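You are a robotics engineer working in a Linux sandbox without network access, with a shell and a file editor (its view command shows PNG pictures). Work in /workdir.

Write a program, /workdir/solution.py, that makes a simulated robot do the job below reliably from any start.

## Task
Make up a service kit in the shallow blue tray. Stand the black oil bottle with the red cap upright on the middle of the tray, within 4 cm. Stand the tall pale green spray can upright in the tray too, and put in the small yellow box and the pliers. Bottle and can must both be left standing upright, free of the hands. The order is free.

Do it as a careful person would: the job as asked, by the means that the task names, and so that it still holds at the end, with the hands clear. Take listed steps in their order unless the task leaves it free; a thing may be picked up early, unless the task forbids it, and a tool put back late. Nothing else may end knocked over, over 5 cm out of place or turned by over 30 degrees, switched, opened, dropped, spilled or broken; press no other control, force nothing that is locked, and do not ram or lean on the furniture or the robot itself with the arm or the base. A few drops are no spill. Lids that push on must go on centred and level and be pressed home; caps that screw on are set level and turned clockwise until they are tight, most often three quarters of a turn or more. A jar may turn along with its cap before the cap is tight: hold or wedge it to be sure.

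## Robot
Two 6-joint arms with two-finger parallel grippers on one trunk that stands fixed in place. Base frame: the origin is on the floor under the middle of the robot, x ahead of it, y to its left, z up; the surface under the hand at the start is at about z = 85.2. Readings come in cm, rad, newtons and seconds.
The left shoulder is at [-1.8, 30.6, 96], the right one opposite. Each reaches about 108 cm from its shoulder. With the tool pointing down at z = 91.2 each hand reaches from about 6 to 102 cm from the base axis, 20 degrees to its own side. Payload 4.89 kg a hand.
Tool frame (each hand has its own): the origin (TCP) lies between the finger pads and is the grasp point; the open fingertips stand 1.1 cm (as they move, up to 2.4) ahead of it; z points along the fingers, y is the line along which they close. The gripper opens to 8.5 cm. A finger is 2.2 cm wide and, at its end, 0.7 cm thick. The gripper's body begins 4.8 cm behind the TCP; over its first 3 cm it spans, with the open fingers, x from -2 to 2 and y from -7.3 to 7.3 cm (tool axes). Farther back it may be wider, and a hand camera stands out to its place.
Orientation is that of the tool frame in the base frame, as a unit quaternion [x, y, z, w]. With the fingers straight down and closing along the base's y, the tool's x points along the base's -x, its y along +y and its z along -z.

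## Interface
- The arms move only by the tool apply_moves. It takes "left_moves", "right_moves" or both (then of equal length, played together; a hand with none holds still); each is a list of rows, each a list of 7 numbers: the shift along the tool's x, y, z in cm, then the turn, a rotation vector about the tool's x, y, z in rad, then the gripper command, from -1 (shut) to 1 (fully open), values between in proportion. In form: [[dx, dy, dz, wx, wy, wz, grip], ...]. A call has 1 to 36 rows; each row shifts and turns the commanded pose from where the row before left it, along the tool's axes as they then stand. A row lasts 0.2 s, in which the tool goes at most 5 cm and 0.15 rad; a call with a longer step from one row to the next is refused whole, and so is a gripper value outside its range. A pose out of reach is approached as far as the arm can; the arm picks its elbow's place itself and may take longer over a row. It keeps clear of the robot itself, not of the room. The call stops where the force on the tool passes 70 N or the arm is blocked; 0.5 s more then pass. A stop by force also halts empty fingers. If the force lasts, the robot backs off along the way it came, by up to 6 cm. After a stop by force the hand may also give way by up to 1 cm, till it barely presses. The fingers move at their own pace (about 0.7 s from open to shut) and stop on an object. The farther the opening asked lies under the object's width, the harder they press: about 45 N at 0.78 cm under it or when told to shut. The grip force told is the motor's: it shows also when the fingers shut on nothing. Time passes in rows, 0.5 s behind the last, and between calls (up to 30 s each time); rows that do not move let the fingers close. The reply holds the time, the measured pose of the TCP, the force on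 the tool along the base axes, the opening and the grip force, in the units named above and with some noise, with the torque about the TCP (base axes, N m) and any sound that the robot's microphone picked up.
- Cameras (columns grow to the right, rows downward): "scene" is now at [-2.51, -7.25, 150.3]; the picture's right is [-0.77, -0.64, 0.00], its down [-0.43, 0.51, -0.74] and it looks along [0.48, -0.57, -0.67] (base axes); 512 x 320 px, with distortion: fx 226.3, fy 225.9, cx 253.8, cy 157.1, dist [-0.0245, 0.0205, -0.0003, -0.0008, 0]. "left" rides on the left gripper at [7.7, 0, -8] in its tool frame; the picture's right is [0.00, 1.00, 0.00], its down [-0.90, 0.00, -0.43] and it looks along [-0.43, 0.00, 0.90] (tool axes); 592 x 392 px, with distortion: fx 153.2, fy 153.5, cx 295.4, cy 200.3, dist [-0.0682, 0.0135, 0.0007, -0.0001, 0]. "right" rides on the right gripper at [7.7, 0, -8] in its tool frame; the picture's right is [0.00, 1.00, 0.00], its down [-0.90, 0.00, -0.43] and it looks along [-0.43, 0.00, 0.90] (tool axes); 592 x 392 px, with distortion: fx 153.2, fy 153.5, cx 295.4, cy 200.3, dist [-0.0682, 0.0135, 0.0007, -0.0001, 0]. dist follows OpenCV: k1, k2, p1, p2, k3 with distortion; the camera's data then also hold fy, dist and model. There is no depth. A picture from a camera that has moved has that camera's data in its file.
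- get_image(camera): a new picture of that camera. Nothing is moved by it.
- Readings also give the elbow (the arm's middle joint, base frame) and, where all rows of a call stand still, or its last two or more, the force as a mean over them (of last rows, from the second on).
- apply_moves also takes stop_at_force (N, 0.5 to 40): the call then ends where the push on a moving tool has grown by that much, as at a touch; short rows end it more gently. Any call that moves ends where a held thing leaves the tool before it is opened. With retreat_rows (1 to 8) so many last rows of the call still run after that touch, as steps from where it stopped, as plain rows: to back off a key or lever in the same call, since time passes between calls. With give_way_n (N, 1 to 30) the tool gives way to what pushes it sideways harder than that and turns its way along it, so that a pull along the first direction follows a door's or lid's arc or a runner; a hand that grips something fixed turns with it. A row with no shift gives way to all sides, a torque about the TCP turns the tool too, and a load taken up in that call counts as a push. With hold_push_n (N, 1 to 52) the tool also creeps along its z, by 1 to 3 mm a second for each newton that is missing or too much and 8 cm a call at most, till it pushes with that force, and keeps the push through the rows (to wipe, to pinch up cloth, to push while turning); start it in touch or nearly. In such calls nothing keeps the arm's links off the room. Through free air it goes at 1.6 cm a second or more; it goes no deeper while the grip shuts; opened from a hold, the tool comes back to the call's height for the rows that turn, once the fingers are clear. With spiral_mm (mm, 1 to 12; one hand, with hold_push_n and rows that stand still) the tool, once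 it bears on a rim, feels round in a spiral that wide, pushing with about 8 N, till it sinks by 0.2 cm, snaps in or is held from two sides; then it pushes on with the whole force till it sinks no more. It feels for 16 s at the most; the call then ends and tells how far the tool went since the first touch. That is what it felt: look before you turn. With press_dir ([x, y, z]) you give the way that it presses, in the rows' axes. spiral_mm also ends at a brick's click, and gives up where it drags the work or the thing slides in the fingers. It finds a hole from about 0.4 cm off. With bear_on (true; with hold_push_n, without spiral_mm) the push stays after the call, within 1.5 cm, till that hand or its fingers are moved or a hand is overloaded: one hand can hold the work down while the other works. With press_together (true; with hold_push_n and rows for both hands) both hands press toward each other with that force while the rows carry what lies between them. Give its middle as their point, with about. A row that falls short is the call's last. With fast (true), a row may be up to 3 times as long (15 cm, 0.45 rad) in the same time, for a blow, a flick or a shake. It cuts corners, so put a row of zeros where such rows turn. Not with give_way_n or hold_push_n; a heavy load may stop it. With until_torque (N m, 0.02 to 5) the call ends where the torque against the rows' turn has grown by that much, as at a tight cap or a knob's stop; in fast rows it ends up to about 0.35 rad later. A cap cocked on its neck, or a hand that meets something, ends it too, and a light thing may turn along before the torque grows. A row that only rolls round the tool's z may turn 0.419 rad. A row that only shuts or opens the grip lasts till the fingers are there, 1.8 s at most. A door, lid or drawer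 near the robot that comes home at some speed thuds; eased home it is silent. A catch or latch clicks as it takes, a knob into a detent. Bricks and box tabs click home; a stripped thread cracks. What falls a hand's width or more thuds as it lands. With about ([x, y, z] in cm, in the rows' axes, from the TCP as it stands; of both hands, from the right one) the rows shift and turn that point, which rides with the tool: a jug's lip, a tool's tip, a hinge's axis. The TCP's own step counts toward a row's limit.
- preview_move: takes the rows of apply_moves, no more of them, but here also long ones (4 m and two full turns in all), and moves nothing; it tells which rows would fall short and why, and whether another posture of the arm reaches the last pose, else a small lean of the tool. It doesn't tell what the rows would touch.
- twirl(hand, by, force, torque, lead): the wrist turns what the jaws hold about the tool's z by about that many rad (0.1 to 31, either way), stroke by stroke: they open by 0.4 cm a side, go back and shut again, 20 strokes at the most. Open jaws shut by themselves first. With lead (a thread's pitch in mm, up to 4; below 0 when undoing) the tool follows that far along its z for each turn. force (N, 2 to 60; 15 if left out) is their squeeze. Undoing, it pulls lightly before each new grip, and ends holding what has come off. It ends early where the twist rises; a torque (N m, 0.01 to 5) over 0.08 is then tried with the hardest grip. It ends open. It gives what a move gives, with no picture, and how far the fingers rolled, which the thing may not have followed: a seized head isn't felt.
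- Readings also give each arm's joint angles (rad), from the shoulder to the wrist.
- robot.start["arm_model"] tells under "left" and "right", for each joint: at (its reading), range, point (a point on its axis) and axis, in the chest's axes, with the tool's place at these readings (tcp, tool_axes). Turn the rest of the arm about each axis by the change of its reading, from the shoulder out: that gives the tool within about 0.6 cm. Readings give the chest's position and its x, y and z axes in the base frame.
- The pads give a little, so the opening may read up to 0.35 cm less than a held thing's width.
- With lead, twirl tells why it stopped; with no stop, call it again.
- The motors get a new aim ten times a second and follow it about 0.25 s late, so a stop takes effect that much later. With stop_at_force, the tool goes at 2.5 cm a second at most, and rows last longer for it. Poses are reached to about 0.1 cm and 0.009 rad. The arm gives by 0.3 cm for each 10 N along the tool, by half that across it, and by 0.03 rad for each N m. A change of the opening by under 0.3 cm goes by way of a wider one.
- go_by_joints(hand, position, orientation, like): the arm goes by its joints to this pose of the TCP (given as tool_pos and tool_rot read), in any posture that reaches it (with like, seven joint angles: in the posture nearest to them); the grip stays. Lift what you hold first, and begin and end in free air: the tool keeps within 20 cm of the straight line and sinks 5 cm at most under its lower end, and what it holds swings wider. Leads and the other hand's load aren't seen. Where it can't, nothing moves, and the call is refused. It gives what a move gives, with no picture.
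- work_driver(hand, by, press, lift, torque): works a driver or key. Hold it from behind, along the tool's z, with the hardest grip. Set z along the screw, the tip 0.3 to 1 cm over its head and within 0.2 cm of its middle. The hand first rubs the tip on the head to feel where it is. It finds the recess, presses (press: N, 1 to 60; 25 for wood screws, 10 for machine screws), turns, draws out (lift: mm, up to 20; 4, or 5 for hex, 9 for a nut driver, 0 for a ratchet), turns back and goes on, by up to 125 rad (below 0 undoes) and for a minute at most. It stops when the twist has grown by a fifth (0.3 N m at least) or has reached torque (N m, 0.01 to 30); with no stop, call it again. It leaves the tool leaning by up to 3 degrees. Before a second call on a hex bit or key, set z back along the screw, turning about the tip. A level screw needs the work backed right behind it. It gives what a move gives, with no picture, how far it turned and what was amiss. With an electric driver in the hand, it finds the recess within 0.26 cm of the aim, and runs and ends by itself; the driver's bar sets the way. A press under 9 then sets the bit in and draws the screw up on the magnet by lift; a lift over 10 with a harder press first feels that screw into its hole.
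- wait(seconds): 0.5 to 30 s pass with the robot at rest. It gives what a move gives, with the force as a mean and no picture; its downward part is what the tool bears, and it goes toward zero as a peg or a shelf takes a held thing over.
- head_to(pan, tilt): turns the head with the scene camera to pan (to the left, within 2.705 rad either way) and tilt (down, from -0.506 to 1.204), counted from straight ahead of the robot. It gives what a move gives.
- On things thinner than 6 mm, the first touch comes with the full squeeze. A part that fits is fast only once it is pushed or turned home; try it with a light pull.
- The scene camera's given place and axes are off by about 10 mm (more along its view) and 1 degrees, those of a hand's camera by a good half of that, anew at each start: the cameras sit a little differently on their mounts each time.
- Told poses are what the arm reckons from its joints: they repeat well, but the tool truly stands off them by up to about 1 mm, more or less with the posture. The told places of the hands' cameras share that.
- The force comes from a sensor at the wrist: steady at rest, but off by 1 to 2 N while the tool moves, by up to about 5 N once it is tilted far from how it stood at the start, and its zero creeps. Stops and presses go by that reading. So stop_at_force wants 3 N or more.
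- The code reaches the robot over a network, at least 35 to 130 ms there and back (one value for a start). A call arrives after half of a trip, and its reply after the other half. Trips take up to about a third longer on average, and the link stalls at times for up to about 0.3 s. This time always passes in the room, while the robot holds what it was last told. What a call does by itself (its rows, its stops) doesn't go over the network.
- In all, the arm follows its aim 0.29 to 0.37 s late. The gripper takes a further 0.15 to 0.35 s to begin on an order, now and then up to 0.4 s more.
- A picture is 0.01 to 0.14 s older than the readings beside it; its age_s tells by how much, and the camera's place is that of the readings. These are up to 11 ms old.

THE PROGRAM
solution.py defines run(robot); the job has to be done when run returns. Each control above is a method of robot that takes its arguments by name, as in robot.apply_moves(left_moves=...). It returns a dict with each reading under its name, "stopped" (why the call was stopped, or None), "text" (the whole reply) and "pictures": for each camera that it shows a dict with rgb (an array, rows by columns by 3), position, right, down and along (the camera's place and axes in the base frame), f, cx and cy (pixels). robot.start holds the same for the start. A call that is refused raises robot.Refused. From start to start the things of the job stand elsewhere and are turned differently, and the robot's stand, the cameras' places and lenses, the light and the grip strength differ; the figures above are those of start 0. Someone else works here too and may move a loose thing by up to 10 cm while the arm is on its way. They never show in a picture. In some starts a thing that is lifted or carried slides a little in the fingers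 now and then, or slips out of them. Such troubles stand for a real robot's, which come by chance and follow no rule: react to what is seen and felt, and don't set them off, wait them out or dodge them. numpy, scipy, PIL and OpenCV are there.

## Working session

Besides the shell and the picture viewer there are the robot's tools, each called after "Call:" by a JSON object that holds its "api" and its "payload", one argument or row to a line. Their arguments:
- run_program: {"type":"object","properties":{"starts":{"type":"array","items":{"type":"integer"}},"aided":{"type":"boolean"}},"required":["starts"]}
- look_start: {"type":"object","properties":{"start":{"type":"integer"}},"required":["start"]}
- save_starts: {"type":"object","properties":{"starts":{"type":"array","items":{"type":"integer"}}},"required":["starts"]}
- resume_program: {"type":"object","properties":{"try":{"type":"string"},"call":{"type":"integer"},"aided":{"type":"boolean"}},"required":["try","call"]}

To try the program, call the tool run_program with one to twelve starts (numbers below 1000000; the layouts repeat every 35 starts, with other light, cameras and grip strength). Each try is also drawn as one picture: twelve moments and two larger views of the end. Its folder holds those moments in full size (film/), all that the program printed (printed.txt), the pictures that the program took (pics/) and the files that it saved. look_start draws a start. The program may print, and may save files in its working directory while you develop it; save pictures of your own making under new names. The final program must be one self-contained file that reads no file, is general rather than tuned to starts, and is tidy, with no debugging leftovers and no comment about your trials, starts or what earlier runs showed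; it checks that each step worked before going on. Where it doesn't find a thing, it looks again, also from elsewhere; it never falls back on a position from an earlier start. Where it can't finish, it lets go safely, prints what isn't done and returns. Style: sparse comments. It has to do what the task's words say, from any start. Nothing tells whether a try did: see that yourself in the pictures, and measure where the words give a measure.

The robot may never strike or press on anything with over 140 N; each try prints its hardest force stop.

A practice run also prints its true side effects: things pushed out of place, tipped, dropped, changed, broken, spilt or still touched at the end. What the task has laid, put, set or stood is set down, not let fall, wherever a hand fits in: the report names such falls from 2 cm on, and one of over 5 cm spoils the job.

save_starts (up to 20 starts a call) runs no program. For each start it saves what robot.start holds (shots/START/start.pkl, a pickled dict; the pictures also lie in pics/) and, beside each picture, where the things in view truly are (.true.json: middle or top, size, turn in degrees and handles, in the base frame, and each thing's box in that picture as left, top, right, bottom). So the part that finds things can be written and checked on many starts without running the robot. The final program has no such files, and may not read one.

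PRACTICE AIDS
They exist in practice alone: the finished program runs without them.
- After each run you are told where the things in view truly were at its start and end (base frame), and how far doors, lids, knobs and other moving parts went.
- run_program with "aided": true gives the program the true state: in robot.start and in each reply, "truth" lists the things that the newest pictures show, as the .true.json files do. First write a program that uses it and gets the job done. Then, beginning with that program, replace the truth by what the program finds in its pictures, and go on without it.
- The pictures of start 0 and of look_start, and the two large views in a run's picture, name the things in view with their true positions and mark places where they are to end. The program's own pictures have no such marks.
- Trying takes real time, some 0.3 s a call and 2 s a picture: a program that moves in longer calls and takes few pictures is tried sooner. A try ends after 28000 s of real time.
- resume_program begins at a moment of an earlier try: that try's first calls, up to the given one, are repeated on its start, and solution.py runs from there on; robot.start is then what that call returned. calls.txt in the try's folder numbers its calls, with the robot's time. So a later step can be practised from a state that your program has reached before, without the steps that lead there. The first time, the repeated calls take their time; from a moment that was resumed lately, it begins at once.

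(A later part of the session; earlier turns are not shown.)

```bash
cd /workdir && for s in 140 146; do echo "=== $s"; awk '/INJECT/{f=1} f' runs/028_start$s/log.txt | cut -c1-220 | head -80; done
```

```text
=== 140
INJECT bottle -1.32
#149 t=241.4 apply r 3  p [44.99, -47.73, 112.01] o 8.53 F [-0.57, 1.52, -0.2] q1 -0.22  ['heard: thud, thud']
#150 t=243.5 wait r 0 {'seconds': 1.5} p [44.99, -47.73, 112.01] o 8.53 F [-0.47, 1.62, 1.15] q1 -0.22  
#151 t=245.2 apply r 3  p [44.99, -47.73, 112.01] o 6.23 F [-0.55, 1.63, 1.18] q1 -0.22  
#152 t=247.3 apply r 7  p [47.43, -45.2, 118.14] o 6.23 F [-1.3, 1.2, 0.8] q1 -0.16  
TROUBLE the bottle slipped out
things {'tray': [33.94, -53.28, 85.2, 1.61, 0.0], 'bottle': [44.93, -47.7, 85.6, 0.0, 0.0], 'box': [38.43, -39.6, 85.6, 2.39, 0.0], 'can': [39.39, -65.08, 85.6, -0.22, 0.0], 'pliers': [36.36, -43.94, 85.6, -0.22, 0.0]}
#154 t=250.1 apply r 8  p [51.64, -37.62, 128.82] o 8.53 F [-0.1, 0.3, 0.3] q1 -0.15  
#155 pic 58 right bottle [32.9, -56.5, 88.5] 126.0; pliers [33.4, -41.7, 86.1] -137.0
#157 t=253.2 apply r 10  p [65.27, -64.21, 123.08] o 8.53 F [-0.7, 0.7, 1.0] q1 -0.59  
#158 pic 59 right 
#160 t=258.4 apply r 19  p [65.54, -23.36, 129.64] o 8.53 F [-0.6, 0.0, 1.0] q1 0.11  
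#161 pic 60 right 
backers bottle 2 [0.46, 0.0, 0.33]
labels 6.08 [18.23, 0.46, -1.92]
#163 t=263.6 apply r 15  p [21.82, -27.51, 129.36] o 8.53 F [-0.3, 0.1, 0.5] q1 0.16  
#164 pic 61 right 
backers bottle 2 [0.46, 0.0, 0.22, 0.63]
labels 9.03 [36.12, 3.27, -2.18]
options 5.0 None None None
things {'tray': [33.94, -53.28, 85.2, 1.61, 0.0], 'bottle': [41.75, -49.79, 88.73, 2.2, 1.57], 'box': [38.43, -39.6, 85.6, 2.39, 0.0], 'can': [39.39, -65.08, 85.6, -0.22, 0.0], 'pliers': [36.36, -43.94, 85.6, -0.22, 0.0]
#166 t=267.0 apply r 4  p [26.89, -30.62, 129.48] o 8.53 F [-0.3, 0.2, 0.5] q1 0.16  
#167 pic 62 right 
#169 t=270.9 apply r 14  p [66.14, -56.58, 129.4] o 8.53 F [-1.2, 0.4, 0.1] q1 -0.46  
#170 pic 63 right 
backers bottle 1 [0.41, 0.0]
labels 2.36 [4.72, 0.41, -0.65]
#172 t=275.8 apply r 15  p [62.18, -18.76, 129.66] o 8.53 F [-1.0, 0.9, 0.8] q1 0.2  
#173 pic 64 right 
backers bottle 1 [0.62, 0.26, 0.27]
labels 9.28 [27.84, 1.68, -3.01]
#175 t=282.9 apply r 23  p [49.35, -56.59, 129.1] o 8.53 F [-0.3, -0.4, 0.4] q1 -0.64  
#176 pic 65 right 
backers bottle 2 [0.62, 0.26, 0.27, 0.57]
labels 9.8 [39.22, 3.2, -4.27]
options 5.0 None None None
things {'tray': [33.94, -53.28, 85.2, 1.61, 0.0], 'bottle': [41.72, -49.83, 88.71, 2.2, 1.57], 'box': [38.43, -39.6, 85.6, 2.39, 0.0], 'can': [39.39, -65.08, 85.6, -0.22, 0.0], 'pliers': [36.36, -43.94, 85.6, -0.22, 0.0]
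#178 t=285.9 apply r 1  p [49.52, -56.72, 129.12] o 8.53 F [-0.7, 1.0, 0.9] q1 -0.64  
#179 pic 66 right 
#181 t=289.6 apply r 13  p [56.37, -16.0, 128.75] o 8.53 F [-0.8, 0.4, 0.6] q1 0.3  
#182 pic 67 right 
backers bottle 1 [0.56, 0.0]
labels 2.11 [4.21, 1.66, -0.21]
#184 t=295.9 apply r 23  p [62.2, -67.1, 123.8] o 8.53 F [-0.7, 0.4, 0.2] q1 -0.63  
#185 pic 68 right 
backers bottle 2 [0.56, 0.33, 0.0]
labels 9.71 [29.13, 1.97, -4.7]
#187 t=301.7 apply r 19  p [29.17, -41.06, 132.02] o 8.53 F [-0.5, 0.9, 0.6] q1 -0.56  
#188 pic 69 right 
backers bottle 3 [0.56, 0.33, 0.0, 0.56]
labels 10.26 [41.03, 3.31, -4.31]
options 5.0 None None None
things {'tray': [33.94, -53.28, 85.2, 1.61, 0.0], 'bottle': [41.67, -49.92, 88.57, 2.2, 1.57], 'box': [38.43, -39.6, 85.6, 2.39, 0.0], 'can': [39.39, -65.08, 85.6, -0.22, 0.0], 'pliers': [36.36, -43.94, 85.6, -0.22, 0.0]
#190 t=304.5 apply r 1  p [29.15, -41.21, 132.25] o 8.53 F [-0.3, 1.1, 0.2] q1 -0.58  
#191 pic 70 right 
#193 t=308.1 apply r 13  p [62.02, -66.39, 129.17] o 8.53 F [-0.8, 0.8, 0.1] q1 -0.64  
#194 pic 71 right 
backers bottle 1 [0.0, 0.49]
labels 2.08 [4.16, 0.13, -1.68]
#196 t=313.6 apply r 19  p [62.09, -25.66, 129.66] o 8.53 F [-0.6, 0.8, 0.7] q1 0.09  
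#197 pic 72 right 
backers bottle 2 [0.59, 0.56, 0.23]
labels 8.75 [26.26, 1.44, -1.96]
options 5.0 None None None
things {'tray': [33.94, -53.28, 85.2, 1.61, 0.0], 'bottle': [41.74, -49.84, 88.77, 2.2, 1.57], 'box': [38.43, -39.6, 85.6, 2.39, 0.0], 'can': [39.39, -65.08, 85.6, -0.22, 0.0], 'pliers': [36.36, -43.94, 85.6, -0.22, 0.0]
=== 146
INJECT bottle 0.32
#123 t=226.2 apply r 3  p [40.62, -40.09, 112.02] o 8.5 F [0.55, 1.48, -1.24] q1 0.01  
#124 t=228.3 wait r 0 {'seconds': 1.5} p [40.61, -40.09, 112.02] o 8.5 F [0.97, 1.54, 0.16] q1 0.01  
#125 t=230.1 apply r 3  p [40.62, -40.09, 112.02] o 6.23 F [0.84, 1.42, 0.41] q1 0.01  
#126 t=232.2 apply r 7  p [39.89, -36.72, 118.15] o 6.23 F [0.4, 0.9, -0.1] q1 0.11  
TROUBLE the bottle slipped out
things {'tray': [30.06, -57.07, 85.2, 1.71, 0.0], 'bottle': [40.58, -40.11, 85.2, 0.0, 0.0], 'can': [36.69, -68.24, 85.6, -0.38, 0.0], 'box': [41.55, -20.1, 85.2, 2.28, 0.0], 'pliers': [33.77, -45.69, 85.6, -0.12, 0.0]}
#128 t=234.9 apply r 8  p [40.59, -32.4, 123.11] o 8.5 F [0.0, -0.2, 0.0] q1 -0.11  
#129 pic 48 right bottle [53.7, -40.7, 94.3] -176.0; lid [63.5, -40.5, 97.8] -176.0; rag [60.0, -47.2, 89.2] 127.0
#131 t=237.8 apply r 9  p [67.7, -39.15, 123.49] o 8.5 F [-0.1, 0.1, 0.3] q1 -0.18  
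#132 pic 49 right 
#134 t=242.4 apply r 15  p [39.71, -6.15, 129.5] o 8.5 F [0.2, 0.3, 0.2] q1 0.59  
#135 pic 50 right 
backers bottle 3 [0.51, 0.73, 0.92]
labels 1.28 [3.85, -2.77, -4.83]
options 5.0 box 0.42 [0.46, -0.54, -0.71]
#137 t=250.9 apply r 11  p [38.21, -16.33, 113.27] o 6.44 F [0.6, 1.7, 0.1] q1 0.76  
#138 pic 51 right 
#139 t=253.0 apply r 5  p [38.32, -16.38, 105.7] o 6.44 F [0.4, 1.9, 0.4] q1 0.76  
#140 pic 52 right 
#141 t=255.4 apply r 6  p [38.23, -16.35, 96.31] o 6.44 F [0.6, 2.1, 0.3] q1 0.76  
#142 pic 53 right 
backers box 1 [0.4]
refit box 0.41 [-0.24, 0.02, 0.0] -0.05
TROUBLE the box isn't where it was
things {'tray': [30.06, -57.07, 85.2, 1.71, 0.0], 'bottle': [45.36, -38.4, 86.68, -1.68, 1.01], 'can': [36.69, -68.24, 85.6, -0.38, 0.0], 'box': [41.55, -20.1, 85.2, 2.28, 0.0], 'pliers': [33.77, -45.69, 85.6, -0.12, 0.0
#144 t=260.1 apply r 16  p [31.5, -13.54, 128.98] o 8.5 F [0.4, 0.4, -0.3] q1 0.51  
#145 pic 54 right 
#147 t=263.9 apply r 12  p [68.62, -19.23, 123.24] o 8.5 F [-0.3, -0.1, 0.5] q1 0.13  
#148 pic 55 right 
backers box 1 [0.13, 0.67]
options 5.0 box 0.42 [0.28, -0.65, -0.71]
#150 t=270.3 apply r 10  p [39.53, -15.27, 113.25] o 6.44 F [1.2, 1.7, 0.9] q1 0.74  
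#151 pic 56 right 
#152 t=272.4 apply r 5  p [39.54, -15.1, 105.64] o 6.44 F [0.9, 1.7, 0.7] q1 0.74  
#153 pic 57 right 
#154 t=274.7 apply r 6  p [39.53, -15.15, 96.38] o 6.44 F [0.9, 1.8, 0.5] q1 0.74  
#155 pic 58 right 
refit box 0.37 [-0.05, -0.44, 0.0] 0.18
TROUBLE the box isn't where it was
things {'tray': [30.06, -57.07, 85.2, 1.71, 0.0], 'bottle': [45.36, -38.4, 86.68, -1.68, 1.01], 'can': [36.69, -68.24, 85.6, -0.38, 0.0], 'box': [41.48, -19.71, 85.2, 1.98, 0.0], 'pliers': [33.77, -45.69, 85.6, -0.12, 0.
#157 t=279.5 apply r 17  p [29.24, -12.13, 123.37] o 8.5 F [0.4, 0.0, -1.0] q1 0.63  
#158 pic 59 right 
#160 t=283.1 apply r 12  p [68.59, -18.7, 123.29] o 8.5 F [-0.4, -0.4, 0.7] q1 0.13  
#161 pic 60 right 
backers box 2 [0.42, 0.71]
options 5.0 box 0.43 [-0.14, 0.69, -0.71]
#163 t=292.8 apply r 26  p [42.48, -24.85, 113.3] o 6.44 F [-0.4, -1.1, 1.3] q1 -0.33  
#164 pic 61 right 
#165 t=295.0 apply r 5  p [42.41, -24.77, 105.76] o 6.44 F [-0.3, -1.3, 1.3] q1 -0.33  
#166 pic 62 right 
#167 t=297.2 apply r 6  p [42.42, -24.84, 96.37] o 6.44 F [-0.3, -1.0, 1.4] q1 -0.33  
#168 pic 63 right 
refit box 0.34 [-0.05, -0.09, 0.0] 0.46
TROUBLE the box isn't where it was
things {'tray': [30.06, -57.07, 85.2, 1.71, 0.0], 'bottle': [45.36, -38.4, 86.68, -1.68, 1.01], 'can': [36.69, -68.24, 85.6, -0.38, 0.0], 'box': [41.45, -19.91, 85.2, 1.77, 0.0], 'pliers': [33.77, -45.69, 85.6, -0.12, 0.
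#170 t=302.0 apply r 17  p [32.81, -32.85, 129.38] o 8.5 F [-0.5, -0.2, -0.6] q1 -0.32  
#171 pic 64 right 
#173 t=305.7 apply r 12  p [68.35, -20.73, 123.48] o 8.5 F [-0.7, 0.2, 0.6] q1 0.13  
#174 pic 65 right 
backers box 2 [0.31, 0.75]
options 5.0 box 0.42 [0.4, -0.58, -0.71]
#176 t=312.4 apply r 10  p [39.06, -15.78, 113.2] o 6.44 F [1.1, 1.9, 0.4] q1 0.75  
#177 pic 66 right 
#178 t=314.7 apply r 5  p [39.11, -15.79, 105.71] o 6.44 F [0.7, 2.0, 0.4] q1 0.75  
#179 pic 67 right 
#180 t=317.0 apply r 6  p [39.02, -15.74, 96.39] o 6.44 F [0.6, 1.4, 0.4] q1 0.75  
#181 pic 68 right 
refit box 0.76 [-0.64, 0.43, 0.0] 0.59
#183 t=323.7 apply r 10  p [43.08, -14.91, 96.35] o 6.44 F [0.2, 1.3, 2.6] q1 0.56  
#184 pic 69 right 
refit box 0.9 [0.58, -0.37, 0.0] -0.58
#186 t=332.9 apply r 24  p [41.76, -19.81, 98.65] o 6.44 F [-0.3, -0.3, -0.1] q1 0.23  
#187 t=333.9 apply r 1  p [41.75, -19.8, 98.33] o 6.44 F [0.0, -0.2, 0.0] q1 0.23  
#188 pic 70 right 
backers box 1 [0.44]
refit box 0.44 [-0.27, -0.19, 0.0] 0.02
TROUBLE the box isn't where it was
things {'tray': [30.06, -57.07, 85.2, 1.71, 0.0], 'bottle': [45.36, -38.4, 86.68, -1.68, 1.01], 'can': [36.69, -68.24, 85.6, -0.38, 0.0], 'box': [41.78, -19.83, 85.2, 2.18, 0.0], 'pliers': [33.77, -45.69, 85.6, -0.12, 0.
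#190 t=337.9 apply r 12  p [42.22, -16.11, 123.94] o 8.5 F [-0.1, -0.1, 0.0] q1 0.33  
```

```bash
cd /workdir && cat src/a_head.py src/b_arm.py src/c_camera.py
```

```text
"""Make up a service kit: oil bottle, spray can, yellow box and pliers go into the blue tray.

Lengths are in cm, angles in rad, in the robot's base frame. A thing's own frame has its origin
in the middle of its foot and z up.
"""
import copy
import itertools
import re
from collections import namedtuple

import cv2
import numpy as np
from scipy import ndimage, optimize
from scipy.spatial.transform import Rotation

BENCH = 85.2
TRAY_FLOOR = BENCH + 0.4
FULL_OPEN = 8.5
MOST_ROWS = 36
UP = np.array([0.0, 0.0, 1.0])
HANDS = ("left", "right")

Pose = namedtuple("Pose", "p R")


def unit(v):
    v = np.asarray(v, float)
    return v / (np.linalg.norm(v, axis=-1, keepdims=True) + 1e-12)


def turn(vector):
    vector = np.asarray(vector, float)
    return Rotation.from_rotvec(vector.reshape(-1, 3)).as_matrix().reshape(vector.shape[:-1] + (3, 3))


def turn_z(angle):
    return turn(np.multiply.outer(angle, UP))


def turn_between(R0, R1):
    return Rotation.from_matrix(R1 @ R0.T).as_rotvec()


def upright_turn(axis):
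    return unit(np.cross(axis, UP)) * np.arccos(np.clip(axis[2], -1, 1))


def heading(R):
    return np.arctan2(R[1, 0] - R[0, 1], R[0, 0] + R[1, 1])


def wrap(angle, period=2 * np.pi):
    return (angle + period / 2) % period - period / 2


def apply(pose, points):
    return pose.p[..., None, :] + points @ np.swapaxes(pose.R, -1, -2)


def compose(a, b):
    return Pose(a.p + (a.R @ b.p[..., None])[..., 0], a.R @ b.R)


def invert(pose):
    R = np.swapaxes(pose.R, -1, -2)
    return Pose(-(R @ pose.p[..., None])[..., 0], R)


def shifted(pose, by):
    return Pose(pose.p + by, pose.R)


def nth(poses, index):
    return Pose(poses.p[index], poses.R[index])


def stack(poses):
    return Pose(np.array([q.p for q in poses]), np.array([q.R for q in poses]))


def join(paths):
    return Pose(np.concatenate([q.p for q in paths]), np.concatenate([q.R for q in paths]))


def standing(x, y, yaw=0.0, z=BENCH):
    return Pose(np.array([x, y, z], float), turn_z(yaw))


def tool_axes(yaw, lean=0.0):
    """Fingers down with the camera toward yaw, then leaning about the line along which they close."""
    return turn_z(yaw) @ np.diag([1.0, -1.0, -1.0]) @ turn([0.0, lean, 0.0])


def lean_of(R):
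    return np.arccos(np.clip(R[..., 2, 2], -1, 1))


# ---------------------------------------------------------------- the robot's shape

class Arm:
    """Closed-form kinematics in the elbow-up posture, and the links as balls."""

    UPPER, FORE, SIDE, LINK, TOOL = 42.5, 39.2, 13.4, 10.0, 24.2
    LOW = np.array([-2.85, -1.55, 0.22, -1.05, 0.45, -2.93])
    HIGH = np.array([2.85, 1.85, 2.80, 4.65, 2.70, 2.93])
    RADII = np.repeat([9.3, 8.0, 6.4, 5.6, 5.2], [5, 2, 8, 3, 3])

    def __init__(self, hand, start):
        model = start["arm_model"][hand]
        self.base = np.add(model["point"][0], start["chest position"])
        self.mirror = np.array([1.0, -1.0 if hand == "left" else 1.0, 1.0])

    def shoulder(self, angles):
        return self.base + 13.8 * np.c_[-np.sin(angles), np.cos(angles), 0 * angles] * self.mirror

    def raised(self, tool, rise):
        """The pose that much higher, drawn in toward the shoulder if it would be out of reach."""
        inward = unit((self.base - tool.p + self.TOOL * tool.R[:, 2]) * [1, 1, 0])
        options = Pose(tool.p + rise * (UP + np.outer(np.arange(0, 1.3, 0.1), inward)), np.tile(tool.R, (13, 1, 1)))
        return nth(options, np.argmax(self.solve(options)[0][:, 2] > self.LOW[2] + 0.05))

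    def solve(self, tool):
        """Joint angles, whether they are within reach, and the middles of the links' balls."""
        x, z = tool.R[..., 0] * self.mirror, tool.R[..., 2] * self.mirror
        wrist = (tool.p - self.base) * self.mirror - self.TOOL * z
        radius = np.hypot(wrist[..., 0], wrist[..., 1])
        q1 = np.arctan2(wrist[..., 1], wrist[..., 0]) - np.arcsin(self.SIDE / np.maximum(radius, self.SIDE))
        out = np.stack([np.cos(q1), np.sin(q1), 0 * q1], -1)
        side = np.cross(UP, out)

        def along(angle):
            return np.sin(angle)[..., None] * out + np.cos(angle)[..., None] * UP

        q5 = np.arccos(np.clip((z * side).sum(-1), -1, 1))
        pitch = np.arctan2((z * out).sum(-1), z[..., 2]) % (2 * np.pi) - np.pi / 2
        link = along(pitch)
        far, high = ((wrist - self.LINK * link) * out).sum(-1), (wrist - self.LINK * link)[..., 2]
        bend = (far ** 2 + high ** 2 - self.UPPER ** 2 - self.FORE ** 2) / (2 * self.UPPER * self.FORE)
        q3 = np.arccos(np.clip(bend, -1, 1))
        q2 = np.arctan2(far, high) - np.arctan2(self.FORE * np.sin(q3), self.UPPER + self.FORE * np.cos(q3))
        q6 = np.arctan2((np.cross(-link, x) * z).sum(-1), (-link * x).sum(-1))
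        q = np.stack([q1, q2, q3, q2 + q3 + np.pi / 2 - pitch, q5, q6], -1)
        ok = (radius > self.SIDE + 3) & np.all((q > self.LOW) & (q < self.HIGH), -1)

        upper, fore = self.UPPER * along(q2), self.FORE * along(q2 + q3)
        balls = [13.8 * side + t * upper for t in np.linspace(0, 1, 5)]
        balls += [upper + 0.7 * side, upper + 0.7 * side + 0.12 * fore]
        balls += [upper + 0.7 * side + t * fore for t in np.linspace(0.25, 1, 8)]
        balls += [upper + fore + s * side for s in (5.0, 9.5, 13.4)]
        balls += [wrist - 5 * link, wrist, wrist - 2 * z]
        return q, ok, self.base + np.stack(balls, -2) * self.mirror


def finger_reach(opening):
    return np.sqrt(5.7 ** 2 - (opening / 2 - 0.6) ** 2) - 3.3


FINGER_BALLS = 12


def hand_balls(opening, camera):
    """Rows of x, y, z, radius in the tool frame; the pads come first."""
    half, tip = opening / 2, finger_reach(opening)
    balls = [(x, s * (half + 0.5), tip - back, 0.62) for back in (0.62, 1.7, 2.8) for s in (-1, 1) for x in (-0.5, 0.5)]
    for s in (-1, 1):
        knuckle, top = np.array([s * (half + 2.1), tip - 5.3]), np.array([s * 6.1, -6.2 - 0.27 * opening])
        balls += [(0, s * (half + 0.9), tip - 4.3, 1.3), (0, *knuckle, 1.4), (0, *(knuckle + top) / 2, 1.4), (0, *top, 1.5)]
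        balls += [(x, s * y, z, r) for x in (-0.8, 0.8) for y, z, r in ((1.1, -6.05, 1.25), (0.6 * half + 0.9, tip - 6.4, 1.2))]
    balls += [(0, 0, -11.6, 4.4), (0, 0, -15.5, 4.5), (0, 0, -19.5, 4.5), (0, 2, -9, 2.4), (0, -2, -9, 2.4), (-4, 0, -10.3, 2.4)]
    balls += [(*(camera + [0.5, 0, -1.1]), 2.1), (*(camera * [0.6, 0.6, 1] + [0, 0, -2.6]), 1.4)]
    return np.array(balls, float)


# ---------------------------------------------------------------- the things' shapes

def ring(half_x, half_y, corner, z, n=24):
    a = (np.arange(n) + 0.5) * 2 * np.pi / n
    return np.c_[np.sign(np.cos(a)) * (half_x - corner) + corner * np.cos(a),
                 np.sign(np.sin(a)) * (half_y - corner) + corner * np.sin(a), np.full(n, z)]


def drum(radius, low, high):
    return np.concatenate([ring(radius, radius, radius, z) for z in (low, high)])


# blocks: middle x, half length, half width, corner radius, bottom, top
BLOCKS = {
    "bottle": [(0, 5.9, 2.95, 1.2, 0, 16.2), (0, 4.6, 2.6, 1.5, 16, 17.9), (0, 3.0, 2.0, 1.5, 17.5, 19.4), (0, 2, 2, 2, 19, 22.6)],
    "can": [(0, 3.3, 3.3, 3.3, 0, 19.2), (0, 2.5, 2.5, 2.5, 19, 20.6), (0, 1.5, 1.5, 1.5, 20, 23.7)],
    "box": [(0, 1.5, 1.5, 0, 0, 8.5)],
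    "pliers": [(-6.3, 4.2, 3.1, 1.0, 0, 1.2), (1.1, 3.4, 1.1, 1.0, 0, 1.2)],
}
BALLS = {
    "bottle": [(x, 0, z, 3.0) for x in (-3, 0, 3) for z in (3, 6.5, 10, 13.5)] + [(0, 0, 17, 2.8), (0, 0, 21, 2)]
    + [(x, y, 0.8, 0.8) for x in (-5, 0, 5) for y in (-2.1, 2.1)],
    "can": [(0, 0, z, 3.3) for z in (3.3, 6.5, 9.7, 12.9, 16.1)] + [(0, 0, 21.7, 2)]
    + [(*p, 0.8) for p in ring(2.5, 2.5, 2.5, 0.8, 8)],
    "box": [(0, 0, z, 1.8) for z in (1.8, 4.2, 6.8)] + [(x, y, 0.5, 0.5) for x in (-0.9, 0.9) for y in (-0.9, 0.9)],
    "pliers": [(x, y, 0.6, 0.6) for x, y in ((-9.9, 3), (-8.3, 3), (-6.6, 2.7), (-4.8, 2.1), (-8.4, -1.9), (-6.3, -1.8), (-4, -1.7),
                                             (-2.3, 0), (0, 0.5), (0, -0.5), (2, 0), (3.9, 0))],
}
BALLS = {name: np.array(rows, float) for name, rows in BALLS.items()}
TRAY_HALF, TRAY_HEIGHT, TRAY_CORNER = (20.0, 12.5), 3.8, 2.8


def outline_distance(x, y, half_x, half_y, corner):
    dx, dy = np.abs(x) - half_x + corner, np.abs(y) - half_y + corner
    return np.hypot(np.maximum(dx, 0), np.maximum(dy, 0)) + np.minimum(np.maximum(dx, dy), 0) - corner


def prism_distance(across, upward):
    return np.hypot(np.maximum(across, 0), np.maximum(upward, 0)) + np.minimum(np.maximum(across, upward), 0)


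def distance_to(name, pose, points):
    x, y, z = np.moveaxis((points - pose.p) @ pose.R, -1, 0)
    if name == "tray":
        return prism_distance(np.abs(outline_distance(x, y, *TRAY_HALF, TRAY_CORNER) + 0.9) - 0.9, z - TRAY_HEIGHT)
    return np.min([prism_distance(outline_distance(x - mid, y, hx, hy, corner), np.maximum(low - z, z - high))
                   for mid, hx, hy, corner, low, high in BLOCKS[name]], 0)


# ---------------------------------------------------------------- cameras

class Camera:
    """A camera's told place on its hand, and the correction found for it."""

    def __init__(self, picture, tool=None):
        self.fix = np.zeros(6)
        self.calibrated, self.gains = False, []
        self.mount = None if tool is None else compose(invert(tool), told_pose(picture))
        self.matrix = np.array([[picture["f"], 0, picture["cx"]], [0, picture["fy"], picture["cy"]], [0, 0, 1.0]])
        self.dist = np.array(picture["dist"], float)
        rows, columns = picture["rgb"].shape[:2]
        self.rays = self.unproject(np.dstack(np.meshgrid(np.arange(columns), np.arange(rows))))

    def unproject(self, pixels):
        pixels = np.asarray(pixels, float)
        flat = cv2.undistortPointsIter(pixels.reshape(-1, 1, 2), self.matrix, self.dist, None, None, (3, 40, 1e-7))
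        return np.concatenate([flat.reshape(pixels.shape), np.ones(pixels.shape[:-1] + (1,))], -1)

    def project(self, local):
        depth = np.maximum(local[..., 2], 0.05 * np.linalg.norm(local, axis=-1) + 1e-6)
        x, y = local[..., 0] / depth, local[..., 1] / depth
        k1, k2, p1, p2, k3 = self.dist
        r2 = x * x + y * y
        k = 1 + r2 * (k1 + r2 * (k2 + r2 * k3))
        u, v = x * k + 2 * p1 * x * y + p2 * (r2 + 2 * x * x), y * k + p1 * (r2 + 2 * y * y) + 2 * p2 * x * y
        return np.clip(np.stack([u, v], -1) * np.diag(self.matrix)[:2] + self.matrix[:2, 2], -9999, 9999)

    def correction(self, fix=None):
        fix = self.fix if fix is None else fix
        return Pose(fix[:3], turn(fix[3:]))


def told_pose(picture):
    R = np.array([picture["right"], picture["down"], picture["along"]], float).T
    return Pose(np.array(picture["position"], float), Rotation.from_matrix(R).as_matrix())


def white_gains(image):
    """The gains that take out the colour cast that the dark greys show."""
    top, low = image.max(2), image.min(2)
    dark = (top < 60) & (top < 1.4 * low + 4)
    grey = np.median(image[dark], 0) + 2 if dark.sum() > 500 else np.ones(3)
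    return np.float32(np.clip(grey.mean() / grey, 0.85, 1.18))


def colour_masks(r, g, b):
    glaring_yellow = (g - b > np.where(g > np.log(255), 0.14, 0.25)) & (np.abs(r - g + 0.02) < 0.04) & (g > np.log(190))
    return {
        "blue": (b - r > 0.27) & (g - r > 0.25 * (b - r)) & (g - r < 0.62 * (b - r)) & (b - r < 1.0) & (b > np.log(80)),
        "red": (r - g > 0.3) & (np.abs(g - b) < 0.3 * (r - g)) & (r > np.log(np.where(r - g > 0.65, 50, 90))),
        "yellow": (g - b > 0.4) & (np.abs(r - g) < 0.22 * (g - b)) & (g > np.log(55)) | glaring_yellow,
        "green": (g - r > 0.04) & (g - b > 0.05) & (g - r < 0.35) & (g > np.log(85)),
        "purple": (r - g > 0.13) & (b - g > 0.15) & (np.abs(r - b) < 0.3) & (b > np.log(45)),
    }


class View:
    def __init__(self, camera, picture, opening=None):
        self.camera, self.opening = camera, opening
        self.rgb = np.ascontiguousarray(picture["rgb"])
        self.told = told_pose(picture)
        image = cv2.GaussianBlur(self.rgb.astype(np.float32), (0, 0), 0.7)
        if not camera.calibrated:
            camera.gains.append(white_gains(image))
        self.logs = np.log(image * np.median(camera.gains, 0) + 10)
        self.masks = colour_masks(*np.moveaxis(self.logs, 2, 0))
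        self.update()

    def update(self):
        self.pose = compose(self.told, self.camera.correction())
        self.free = np.ones(self.rgb.shape[:2], bool)
        if self.camera.mount is not None:
            self.tool = compose(self.told, invert(self.camera.mount))
            balls = hand_balls(self.opening, self.camera.mount.p)[:-2]
            self.free = ~self.covered(apply(self.tool, balls[:, :3]), balls[:, 3] + (0.2 if self.camera.calibrated else 0.8))
        self.inner = cv2.erode(self.free.view(np.uint8), np.ones((5, 5)), borderValue=0) > 0
        self.patches = {colour: cv2.connectedComponentsWithStats(np.uint8(mask & self.free), ltype=cv2.CV_16U)[1:]
                        for colour, mask in self.masks.items()}

    def local(self, points):
        return (points - self.pose.p) @ self.pose.R

    def project(self, points):
        return self.camera.project(self.local(points))

    def on_level(self, pixels, z):
        rays = self.camera.unproject(pixels) @ self.pose.R.T
        return self.pose.p + rays * ((z - self.pose.p[2]) / np.minimum(rays[..., 2], -1e-3))[..., None]

    def covered(self, points, radii):
        """The pixels that show any of these balls."""
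        rays, mask = unit(self.camera.rays[::2, ::2]), False
        for middle, radius in zip(self.local(points), radii):
            far = np.linalg.norm(middle)
            if far > radius:
                mask = mask | (rays @ middle > np.sqrt(far ** 2 - radius ** 2))
        return cv2.resize(np.uint8(mask), self.rgb.shape[1::-1], interpolation=cv2.INTER_NEAREST) > 0

    def sample(self, image, points):
        """The image's values at these points, and whether they are in sight."""
        at = np.atleast_3d(self.project(points).reshape(points.shape[0], -1, 2)).astype(np.float32)
        values = cv2.remap(image, at, None, cv2.INTER_LINEAR, borderMode=cv2.BORDER_REPLICATE)
        seen = cv2.remap(self.free.view(np.uint8), at, None, cv2.INTER_NEAREST) > 0
        return values.reshape(points.shape[:-1] + image.shape[2:]), seen.reshape(points.shape[:-1])

    def silhouette(self, points):
        """The pixels within the convex outline of these points."""
        mask = np.zeros(self.rgb.shape[:2], np.uint8)
        local = self.local(points)
        local = local[local[:, 2] > 0.15 * np.linalg.norm(local, axis=1)]
        if len(local) > 2:
            hull = cv2.convexHull(np.float32(local[:, :2] / local[:, 2:]))[:, 0]
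            edge = np.linspace(hull, np.roll(hull, -1, 0), 8, axis=1).reshape(-1, 2)
            cv2.fillPoly(mask, [np.int32(self.camera.project(np.c_[edge, np.ones(len(edge))]) * 8)], 1, shift=3)
        return mask > 0


def level_grid(middle, half, step, z):
    a = np.arange(-half, half, step)
    return np.stack(np.meshgrid(middle[0] + a, middle[1] + a, [z], indexing="ij"), -1)[:, :, 0]


def log_grey(view):
    return np.log(cv2.GaussianBlur(view.rgb.astype(np.float32).mean(2), (0, 0), 0.6) + 12)


def matched_pixels(views, middle, step=0.25):
    """Corners matched between each pair of views, after laying the views onto the bench."""
    grid = level_grid(middle, 50, step, BENCH + 0.5)
    flat = []
    for view in views:
        image, seen = view.sample(log_grey(view), grid)
        image = np.uint8(np.clip(128 + 150 * (image - cv2.GaussianBlur(image, (0, 0), 6)), 0, 255))
        steep = unit(view.pose.p - grid)[..., 2] > 0.5
        flat.append((image, cv2.erode(np.uint8(seen & steep), np.ones((21, 21)))))
    flow = dict(winSize=(21, 21), maxLevel=2, criteria=(3, 30, 0.01))
    for i, j in itertools.combinations(range(len(views)), 2):
        (a, free_a), (b, free_b) = flat[i], flat[j]
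        corners = cv2.goodFeaturesToTrack(a, 150, 0.01, 9, mask=free_a & free_b, blockSize=9)
        if corners is None:
            continue
        there, found, _ = cv2.calcOpticalFlowPyrLK(a, b, corners, None, **flow)
        back, _, _ = cv2.calcOpticalFlowPyrLK(b, a, there, None, **flow)
        good = (found[:, 0] > 0) & (np.linalg.norm(back - corners, axis=2)[:, 0] < 0.4)
        for k in np.flatnonzero(good):
            patches = [cv2.getRectSubPix(image, (17, 17), tuple(map(float, at[k, 0]))) for image, at in ((a, corners), (b, there))]
            good[k] = cv2.matchTemplate(*patches, cv2.TM_CCOEFF_NORMED)[0, 0] > 0.8
        if good.sum() > 3:
            yield i, j, *(views[n].local(grid[0, 0] + np.c_[at[good, 0, ::-1] * step, np.zeros(good.sum())])
                          for n, at in ((i, corners), (j, there)))


def calibrate(camera, views, middle):
    """Finds how the camera truly sits on the hand, from views with the hand turned in different ways."""
    for _ in range(3):
        pairs = list(matched_pixels(views, middle))
        if sum(len(pair[2]) for pair in pairs) < 50:
            return

        def on_bench(fix):
            """For each match: how far apart its two rays meet the bench, and how that would change with its height."""
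            poses = [compose(view.told, camera.correction(fix)) for view in views]
            apart, slant = [], []
            for i, j, a, b in pairs:
                a, b = a @ poses[i].R.T, b @ poses[j].R.T
                a, b = a / a[:, 2:], b / b[:, 2:]
                apart.append(poses[i].p - poses[j].p + a * (BENCH + 0.1 - poses[i].p[2]) - b * (BENCH + 0.1 - poses[j].p[2]))
                slant.append(a - b)
            return np.concatenate(apart), np.concatenate(slant)

        slant = on_bench(camera.fix)[1]
        along = unit(slant) / np.hypot(0.12, 0.25 * np.linalg.norm(slant, axis=1, keepdims=True))
        across = np.cross(UP, unit(slant)) / 0.12

        def misses(fix):
            apart = on_bench(fix)[0]
            return np.r_[fix / np.repeat([0.6, 0.01], 3), (apart * along).sum(1), (apart * across).sum(1)]

        for scale in (4.0, 1.0):
            camera.fix = optimize.least_squares(misses, camera.fix, loss="cauchy", f_scale=scale, x_scale="jac").x
        camera.calibrated = True
        for view in views:
            view.update()
```

```bash
cd /workdir && cat src/d_find.py src/d_map.py
```

```text
# ---------------------------------------------------------------- finding things

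def dense(outline, n=4):
    return np.linspace(outline, np.roll(outline, -1, 0), n, endpoint=False, axis=1).reshape(-1, outline.shape[-1])


# the convex, coloured parts by which a thing is known
PARTS = {
    "tray": [("blue", np.r_[dense(ring(*TRAY_HALF, TRAY_CORNER, TRAY_HEIGHT - 0.2)), dense(ring(19.2, 11.7, 2.4, 0.1))])],
    "bottle": [("red", drum(1.97, 20.4, 22.6))],
    "can": [("purple", drum(1.33, 21.4, 23.4)), ("green", drum(3.15, 0.3, 18.7))],
    "box": [("yellow", np.array(list(itertools.product((-1.4, 1.4), (-1.4, 1.4), (0, 8.5)))))],
}
CAN_TOP = np.r_[drum(3.2, 18.3, 19.0), drum(1.4, 21.0, 23.6)]
UPRIGHT = standing(0, 0, z=0)
FALLEN = {name: [Pose(half * np.sin(tilt) * UP, turn([tilt, 0, 0])) for tilt in tilts]
          for name, half, tilts in (("bottle", 2.9, (1.57, 1.45, 1.3, 1.1, 0.85)), ("can", 3.25, (1.57, 1.4)), ("box", 1.4, (1.57,)))}
FALLEN["bottle"].append(standing(0, 0, z=TRAY_HEIGHT))
CAP = np.array([0, 0, 21.5])
SLACK = {"tray": 0.5, "bottle": 0.2, "can": 0.2, "box": 0.2}

Sighting = namedtuple("Sighting", "pose score")


def is_upright(pose):
    return lean_of(pose.R) < 0.5


def lowest_point(name, pose):
    return (apply(pose, BALLS[name][:, :3])[..., 2] - BALLS[name][:, 3]).min(-1)


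def main_spot(name, pose):
    """The middle of the thing's largest coloured part."""
    return apply(pose, PARTS[name][-1][1]).mean(0)


def patch_at(view, colour, points):
    """The colour patch that lies where these points show, and the pixels that they should fill."""
    labels, stats, _ = view.patches[colour]
    shape = view.silhouette(points) & view.free
    overlap = np.bincount(labels[shape], minlength=len(stats))
    mine = overlap > 0.3 * np.minimum(stats[:, 4], shape.sum())
    mine[0] = False
    return mine[labels], shape


def edge_rays(view, patch):
    """Rays to the patch's convex edge, without the stretches where the hand or the picture's border cuts it."""
    contours = cv2.findContours(patch.view(np.uint8), cv2.RETR_EXTERNAL, cv2.CHAIN_APPROX_NONE)[0]
    if not contours:
        return np.zeros((0, 3))
    x, y = np.concatenate(contours)[:, 0].T
    rays = unit(view.camera.rays[y, x])
    on_edge = (outside_by(rays, rays) > -2.0 / view.camera.matrix[0, 0]) & view.inner[y, x]
    return rays[on_edge][::max(1, on_edge.sum() // 50)]


def outside_by(rays, points):
    """The angle by which each ray passes outside the points' convex outline."""
    ahead = points[:, 2] > 0.15 * np.linalg.norm(points, axis=1)
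    points = points[ahead] if ahead.sum() > 5 else points
    flat = np.c_[points[:, :2] / np.maximum(points[:, 2:], 0.1 * np.linalg.norm(points, axis=1, keepdims=True)), np.ones(len(points))]
    hull = flat[cv2.convexHull(np.float32(flat[:, :2]), returnPoints=False)[:, 0]]
    return (rays @ unit(np.cross(np.roll(hull, -1, 0), hull)).T).max(1)


def agreement(name, pose, view, combine=np.mean):
    """How well the picture shows the thing at this pose, and what share of it is in sight."""
    scores, shares = [], []
    for colour, points in PARTS[name]:
        points = apply(pose, points)
        patch, shape = patch_at(view, colour, points)
        if colour == "green":
            shape &= patch | ~(view.silhouette(apply(pose, CAN_TOP)) | view.masks["purple"])
        if shape.sum() > 12:
            scores.append((patch & shape).sum() / (patch | shape).sum())
        shares.append(view.sample(view.logs, points)[1].mean() * (shape.sum() > 12))
    return (combine(scores) if scores else 0.0), np.mean(shares)


def edge_match(name, pose, view):
    """The share of the patch's edge that lies on the thing's outline."""
    colour, points = PARTS[name][0]
    points = apply(pose, points)
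    rays, local = edge_rays(view, patch_at(view, colour, points)[0]), view.local(points)
    misses = np.abs(outside_by(rays, local) - 0.005) * np.linalg.norm(local.mean(0))
    return (misses < 0.7).sum() / max(len(rays), 15)


def displacement(name, one, other):
    """How far the thing's outline has moved between two poses."""
    points = PARTS[name][-1][1]
    return np.linalg.norm(apply(one, points)[:, None] - apply(other, points), axis=-1).min(1).max()


ON_LEVEL, ANY_WAY = np.eye(6)[[0, 1, 5]], np.eye(6)


def fit(name, pose, views, rounds=2, ways=ON_LEVEL, about=None, trust=0.02):
    """Moves the thing in these ways (rows of shift and turn) till its outlines lie on the patches' edges."""
    for scale in SLACK[name] * np.array([6.0, 2.0, 1.0])[-rounds:]:
        edges = [(view, points, edge_rays(view, patch_at(view, colour, apply(pose, points))[0]))
                 for view in views for colour, points in PARTS[name]]
        edges = [edge for edge in edges if len(edge[2]) > 5]
        middle = apply(pose, PARTS[name][0][1]).mean(0) if about is None else about

        def moved(by):
            by = by[1:] @ ways
            R = turn(by[3:] / 10)
            return Pose(middle + by[:3] + R @ (pose.p - middle), R @ pose.R)

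        def misses(by):
            out, there, blur = [trust * by[1:], 0.3 * by[:1]], moved(by), 0.005 + 0.005 * by[0]
            for view, points, rays in edges:
                local = view.local(apply(there, points))
                out.append((outside_by(rays, local) - blur) * np.linalg.norm(local.mean(0)))
            return np.concatenate(out)

        pose = moved(optimize.least_squares(misses, np.zeros(1 + len(ways)), loss="cauchy", f_scale=scale,
                                            jac=slopes(misses), max_nfev=12, ftol=1e-3).x)
    return pose


def slopes(function, step=0.02):
    return lambda x: (np.array([function(x + d) for d in step * np.eye(len(x))]) - function(x)).T / step


def guesses(name, view, rest, level):
    """A pose for each patch that has about the size of one of the thing's parts."""
    for colour, points in PARTS[name]:
        middle = apply(rest, points).mean(0)
        _, stats, centres = view.patches[colour]
        for area, centre in zip(stats[1:, 4], centres[1:]):
            if area < 10:
                continue
            spot = view.on_level(centre, level(BENCH * UP) + middle[2])
            if np.linalg.norm(spot - view.pose.p) > 160:
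                continue
            options = []
            for yaw in np.arange(12) * np.pi / 6:
                pose = compose(standing(*(spot - turn_z(yaw) @ middle)[:2], yaw, level(spot)), rest)
                shape = view.silhouette(apply(pose, points)) & view.free
                if not 0.2 < area / (shape.sum() + 1) < 2.2:
                    break
                options.append((agreement(name, pose, view)[0], yaw, pose))
                if is_upright(rest) and (name in ("bottle", "can") or yaw > 2.5):
                    break
            if options:
                yield max(options)[2]


def sightings(name, view, level, where, fallen):
    for rest in [UPRIGHT] + (FALLEN.get(name, []) if fallen else []):
        for pose in guesses(name, view, rest, level):
            if where(main_spot(name, pose)):
                pose = fit(name, pose, [view], rounds=3)
                score, share = agreement(name, pose, view)
                if score > 0.4 and share > 0.3 and where(main_spot(name, pose)):
                    yield pose


def locate(name, views, level, where, fallen=False):
    """The pose that the views agree on best, or None."""
    found = [pose for view in views for pose in sightings(name, view, level, where, fallen)]
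    if not found:
        return None
    table = np.array([[agreement(name, pose, view) for view in views] for pose in found])
    best = np.argmax(((table[..., 0] ** 2 - 0.1) * table[..., 1]).sum(1))
    backers = [view for view, (score, share) in zip(views, table[best]) if score > 0.3 and share > 0.2]
    on_foot = is_upright(found[best]) and found[best].p[2] < BENCH + 1
    pose = fit(name, found[best], backers, ways=ON_LEVEL if on_foot or len(backers) < 2 else ANY_WAY)
    log("backers", name, len(backers), table[best, :, 0])
    scores = np.array([agreement(name, pose, view) for view in views])
    return Sighting(turned_bottle(pose, views) if name == "bottle" else pose, (scores[:, 0] * scores[:, 1]).sum())


def turned_bottle(pose, views):
    """Turns the bottle about its cap till its pale labels and black sides are where the pictures show them."""
    pairs = []
    for side, half, low, high in ((1, 4.5, 2.5, 11.3), (-1, 4.7, 6.2, 15.3)):
        edges = [(x, z, 0, out) for x in np.linspace(-3.6, 3.6, 5) for z, out in ((low, -1.0), (high, 1.0))]
        edges += [(s * half, z, s * 0.5, 0) for s in (-1, 1) for z in np.linspace(low + 1, high - 1, 4)]
        pairs += [[(x - dx, side * 2.7, z - dz), (x + dx, side * 2.7, z + dz), (0, side, 0)] for x, z, dx, dz in edges]
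    on, off, normals = np.array(pairs).transpose(1, 0, 2)
    black = np.array([(s * x, y, z) for s in (-1, 1) for x, z in ((4.9, 15), (3.8, 17)) for y in (-1.7, 0, 1.7)])
    cap, tilts = pose.p + pose.R @ CAP, np.eye(3)[None]
    if cap[2] < BENCH + 19:
        tilts = np.array([turn([tilt, 0, 0]) @ turn_z(roll) for tilt in np.arange(0.45, 1.8, 0.07) for roll in np.arange(4) * np.pi / 2])
        tilts = tilts[np.argsort(np.abs(lowest_point("bottle", Pose(cap - tilts @ CAP, tilts)) - BENCH - 1.5))[:16]]
    R = (turn_z(np.arange(120) * np.pi / 60) @ tilts[:, None]).reshape(-1, 3, 3)
    poses = Pose(cap - R @ CAP, R)
    on, off, black, normals = apply(poses, on), apply(poses, off), apply(poses, black), normals @ np.swapaxes(poses.R, 1, 2)
    total = np.zeros(len(R))
    for view in views:
        (pale, seen), (dark, seen_too), (body, seen_body) = (view.sample(view.logs, points) for points in (on, off, black))
        facing = np.clip((unit(view.pose.p - on) * normals).sum(-1) * 5, 0, 1) * seen * seen_too
        total += (facing * np.clip(pale[..., 0] - dark[..., 0], -0.3, 0.8)).sum(1)
        total -= (seen_body * np.clip(body.max(-1) - np.log(70), 0, 0.4)).sum(1)
    log("labels", total.max() / len(views), np.sort(total.reshape(-1, 120).max(0))[[-1, -10, -20]])
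    return nth(poses, np.argmax(ndimage.gaussian_filter1d(total.reshape(-1, 120), 1.0, mode="wrap")))


SLEEVES = [np.array([[-4.8, 2.1], [-5.7, 2.45], [-6.6, 2.7], [-7.5, 2.9], [-8.4, 3.05], [-9.2, 3.05], [-10, 2.95]]),
           np.c_[np.linspace(-3.8, -8.5, 7), np.linspace(-1.7, -1.9, 7)]]
HEAD = np.array([(x, y) for x in (-0.6, 0.3, 1.2, 2.1) for y in (-0.6, 0, 0.6)] + [(3, 0), (3.8, 0)])
HEAD_FLANKS = np.array([(x, y) for x in (-0.6, 0.7, 2, 3.3) for y in (-1.7, 1.7)] + [(5.2, 0), (-2, 0)])
OVERTURNED = Pose(1.2 * UP, turn([np.pi, 0, 0]))


def stencils(spread):
    """For each sleeve and the head: the map to look in, points on it and points beside it."""
    out = []
    for sleeve, angle in zip(SLEEVES, (-spread / 2, spread / 2)):
        R = turn_z(angle)[:2, :2]
        out.append((0, sleeve @ R.T, np.r_[sleeve + [0, 1.2], sleeve - [0, 1.2]] @ R.T))
    return out + [(1, HEAD, HEAD_FLANKS)]


def pliers_maps(views, grid, in_tray):
    """How much each cell stands out from its ground like a blue sleeve and like the steel head."""
    maps = []
    for view in views:
        logs, seen = view.sample(view.logs, grid)
        blue, light = logs[..., 2] - logs[..., 0], logs.mean(-1)
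        blue, light = (a - cv2.medianBlur(np.uint8(np.clip(a * 60 + shift, 0, 255)), 17) / 60 + shift / 60
                       for a, shift in ((blue, 100), (light, -100)))
        pair = np.clip(np.where(in_tray, [-light, -blue], [blue, light]) / 0.35, 0, 1)
        maps.append(np.ma.masked_array(pair, [~seen | (unit(view.pose.p - grid)[..., 2] < 0.45)] * 2))
    return np.float32(np.ma.median(np.ma.stack(maps), 0).filled(0))


def locate_pliers(views, level, middle, half, step=0.3):
    grid = level_grid(middle, half + 12, step, BENCH)
    grid[..., 2] = level(grid) + 0.7
    maps = pliers_maps(views, grid, grid[..., 2] > BENCH + 0.9)
    rough = np.array([cv2.GaussianBlur(layer, (0, 0), 0.8) for layer in maps])

    def score(sample, yaw, side, spread):
        R = turn_z(yaw)[:2, :2] * [1, side] / step
        one, other, head = (sample(layer, on @ R.T) - sample(layer, off @ R.T) for layer, on, off in stencils(spread))
        return np.minimum(one, other) + 0.25 * (one + other) + 0.5 * head - 0.2 * abs(spread)

    pad = int(12 / step)
    size = len(grid) - 2 * pad

    def everywhere(layer, offsets):
        return sum(rough[layer, i:i + size, j:j + size] for i, j in pad + np.rint(offsets).astype(int)) / len(offsets)

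    peaks = []
    for yaw, side, spread in itertools.product(np.arange(60) * np.pi / 30, (1, -1), (0, 0.22, 0.44)):
        scores = score(everywhere, yaw, side, spread)
        peaks.append((scores.max(), *(pad + np.array(np.unravel_index(scores.argmax(), scores.shape))), yaw * 20, spread * 10, side))

    def polish(start, side):
        def cost(x):
            return -score(lambda layer, at: ndimage.map_coordinates(maps[layer], (x[:2] + at).T, order=1).mean(),
                          x[2] / 20, side, np.clip(x[3] / 10, 0, 0.56))
        best = optimize.minimize(cost, start, method="Nelder-Mead",
                                 options=dict(initial_simplex=start + np.eye(5, 4), xatol=0.05, fatol=0.002))
        return (-best.fun, *best.x[:3], side)

    value, i, j, yaw, side = max(polish(np.array(peak[1:5]), peak[5]) for peak in sorted(peaks)[-5:])
    spot = grid[0, 0] + [i * step, j * step, 0]
    return Sighting(compose(standing(*spot[:2], yaw / 20, level(spot)), UPRIGHT if side > 0 else OVERTURNED), value)


def slip_of(name, pose, view):
    """The way in which the held thing shows to have slid down from this pose, and the box to have swung; or None."""
    middle = apply(pose, np.array([MIDDLE[name]]))[0]
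    swings = turn(np.outer((0, -0.2, 0.2, -0.38, 0.38) if name == "box" else [0], view.tool.R[:, 1]))
    slips = [[Pose(middle - R @ middle - drop * UP, R) for drop in np.arange(0, 4.1, 0.25)] for R in swings]
    scores = np.array([[agreement(name, compose(slip, pose), view)[0] for slip in row] for row in slips])
    scores[0, :2] += 0.04
    scores[1:] -= 0.11
    swing, drop = np.unravel_index(scores.argmax(), scores.shape)
    log("slide", name, swing, drop / 4, scores.max(), scores[0, :2].max())
    return slips[swing][drop] if scores.max() > 0.35 and (swing or drop > 1) else None


# ---------------------------------------------------------------- everything else on the bench

BASELINE = 6.0


def stereo_ranges(main, other, rays, focal=150.0, search=80):
    """The range along each of the main view's rays; NaN where the two views don't match."""
    x = unit(other.pose.p - main.pose.p)
    y = unit(np.cross(main.pose.R[:, 2], x))
    R = np.c_[x, y, np.cross(x, y)]
    local = rays @ R
    at = local[..., :2] / local[..., 2:] * focal
    low, high = np.maximum(at.min((0, 1)), -340) - [search, 0], np.minimum(at.max((0, 1)), 340)
    u, v = np.meshgrid(np.arange(low[0], high[0]), np.arange(low[1], high[1]))
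    plane = np.dstack([u, v, np.full(u.shape, focal)]) @ R.T
    (a, seen_a), (b, seen_b) = (view.sample(np.uint8(np.clip((view.logs - 2.9) * 95, 0, 255)), view.pose.p + plane)
                                for view in (main, other))
    matcher = cv2.StereoSGBM_create(0, search, 5, P1=600, P2=2400, disp12MaxDiff=1, preFilterCap=31, uniquenessRatio=10,
                                    speckleWindowSize=60, speckleRange=1, mode=cv2.STEREO_SGBM_MODE_HH4)
    shift = matcher.compute(a, b).astype(np.float32) / 16
    columns = np.clip(np.arange(shift.shape[1]) - np.rint(shift).astype(int), 0, shift.shape[1] - 1)
    shift[~seen_a | ~np.take_along_axis(seen_b, columns, 1) | (shift < 2)] = np.nan
    shift = cv2.remap(shift, np.float32(at - low), None, cv2.INTER_NEAREST, borderValue=np.nan)
    return focal * np.linalg.norm(other.pose.p - main.pose.p) / shift / local[..., 2]


class Clutter:
    """A height map, in 1 cm cells, of what is neither the robot nor a thing of the job."""

    def __init__(self, middle, half=65, top=42):
        self.origin = np.array([middle[0] - half, middle[1] - half, BENCH - 3])
        self.cells = self.origin + np.moveaxis(np.mgrid[:2 * half, :2 * half, :top], 0, -1)
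        self.solid, self.empty = np.zeros((2,) + self.cells.shape[:3], np.float32)

    def add(self, station, is_known):
        """Takes in a station's views: cells vote solid just behind the surface seen, and empty before it."""
        main = station[-1]
        rays = unit(main.camera.rays) @ main.pose.R.T
        one, other = (stereo_ranges(main, view, rays) for view in station[:-1])
        ranges = np.where(np.abs(1 / one - 1 / other) < 0.007 / BASELINE, (one + other) / 2, np.nan)
        valid = np.isfinite(ranges)
        known = np.zeros(ranges.shape, np.float32)
        known[valid] = is_known(main.pose.p + rays[valid] * ranges[valid, None])
        at = np.float32(main.project(self.cells).reshape(len(self.cells), -1, 2))
        ranges, known = (cv2.remap(np.float32(image), at, None, cv2.INTER_NEAREST, borderValue=np.nan).reshape(self.solid.shape)
                         for image in (ranges, known))
        far = np.linalg.norm(self.cells - main.pose.p, axis=-1)
        weight = np.minimum(45 / far, 1.2) ** 2
        self.solid += weight * ((far > ranges - 0.5) & (far < ranges + 2.5) & (known == 0))
        self.empty += weight * (far < ranges - 0.7)

    def settle(self, things_distance):
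        solid = (self.solid > 0.9) & (self.solid > self.empty)
        self.bench = self.cells[:, :, 0, :2][ndimage.binary_opening(solid[:, :, 1:5].any(2), np.ones((5, 5)))]
        solid[solid] = things_distance(self.cells[solid]) > 1.5
        solid[:, :, :6] = False
        labels = ndimage.label(solid)[0]
        solid &= np.bincount(labels.ravel())[labels] > 40
        steps = np.arange(solid.shape[2])
        self.heights = ndimage.grey_closing(ndimage.median_filter((solid * steps).max(2), 3), 3)
        under = (steps <= self.heights[..., None]) & (self.heights > 0)[..., None]
        under[0, 0, 0] = True
        self.field = np.float32(ndimage.distance_transform_edt(~under) - ndimage.distance_transform_edt(under) + under - 0.5)

    def distance(self, points):
        at = points - self.origin
        within = np.clip(at, 0, np.array(self.field.shape) - 1)
        return ndimage.map_coordinates(self.field, np.moveaxis(within, -1, 0), order=1) + np.linalg.norm(at - within, axis=-1)
```

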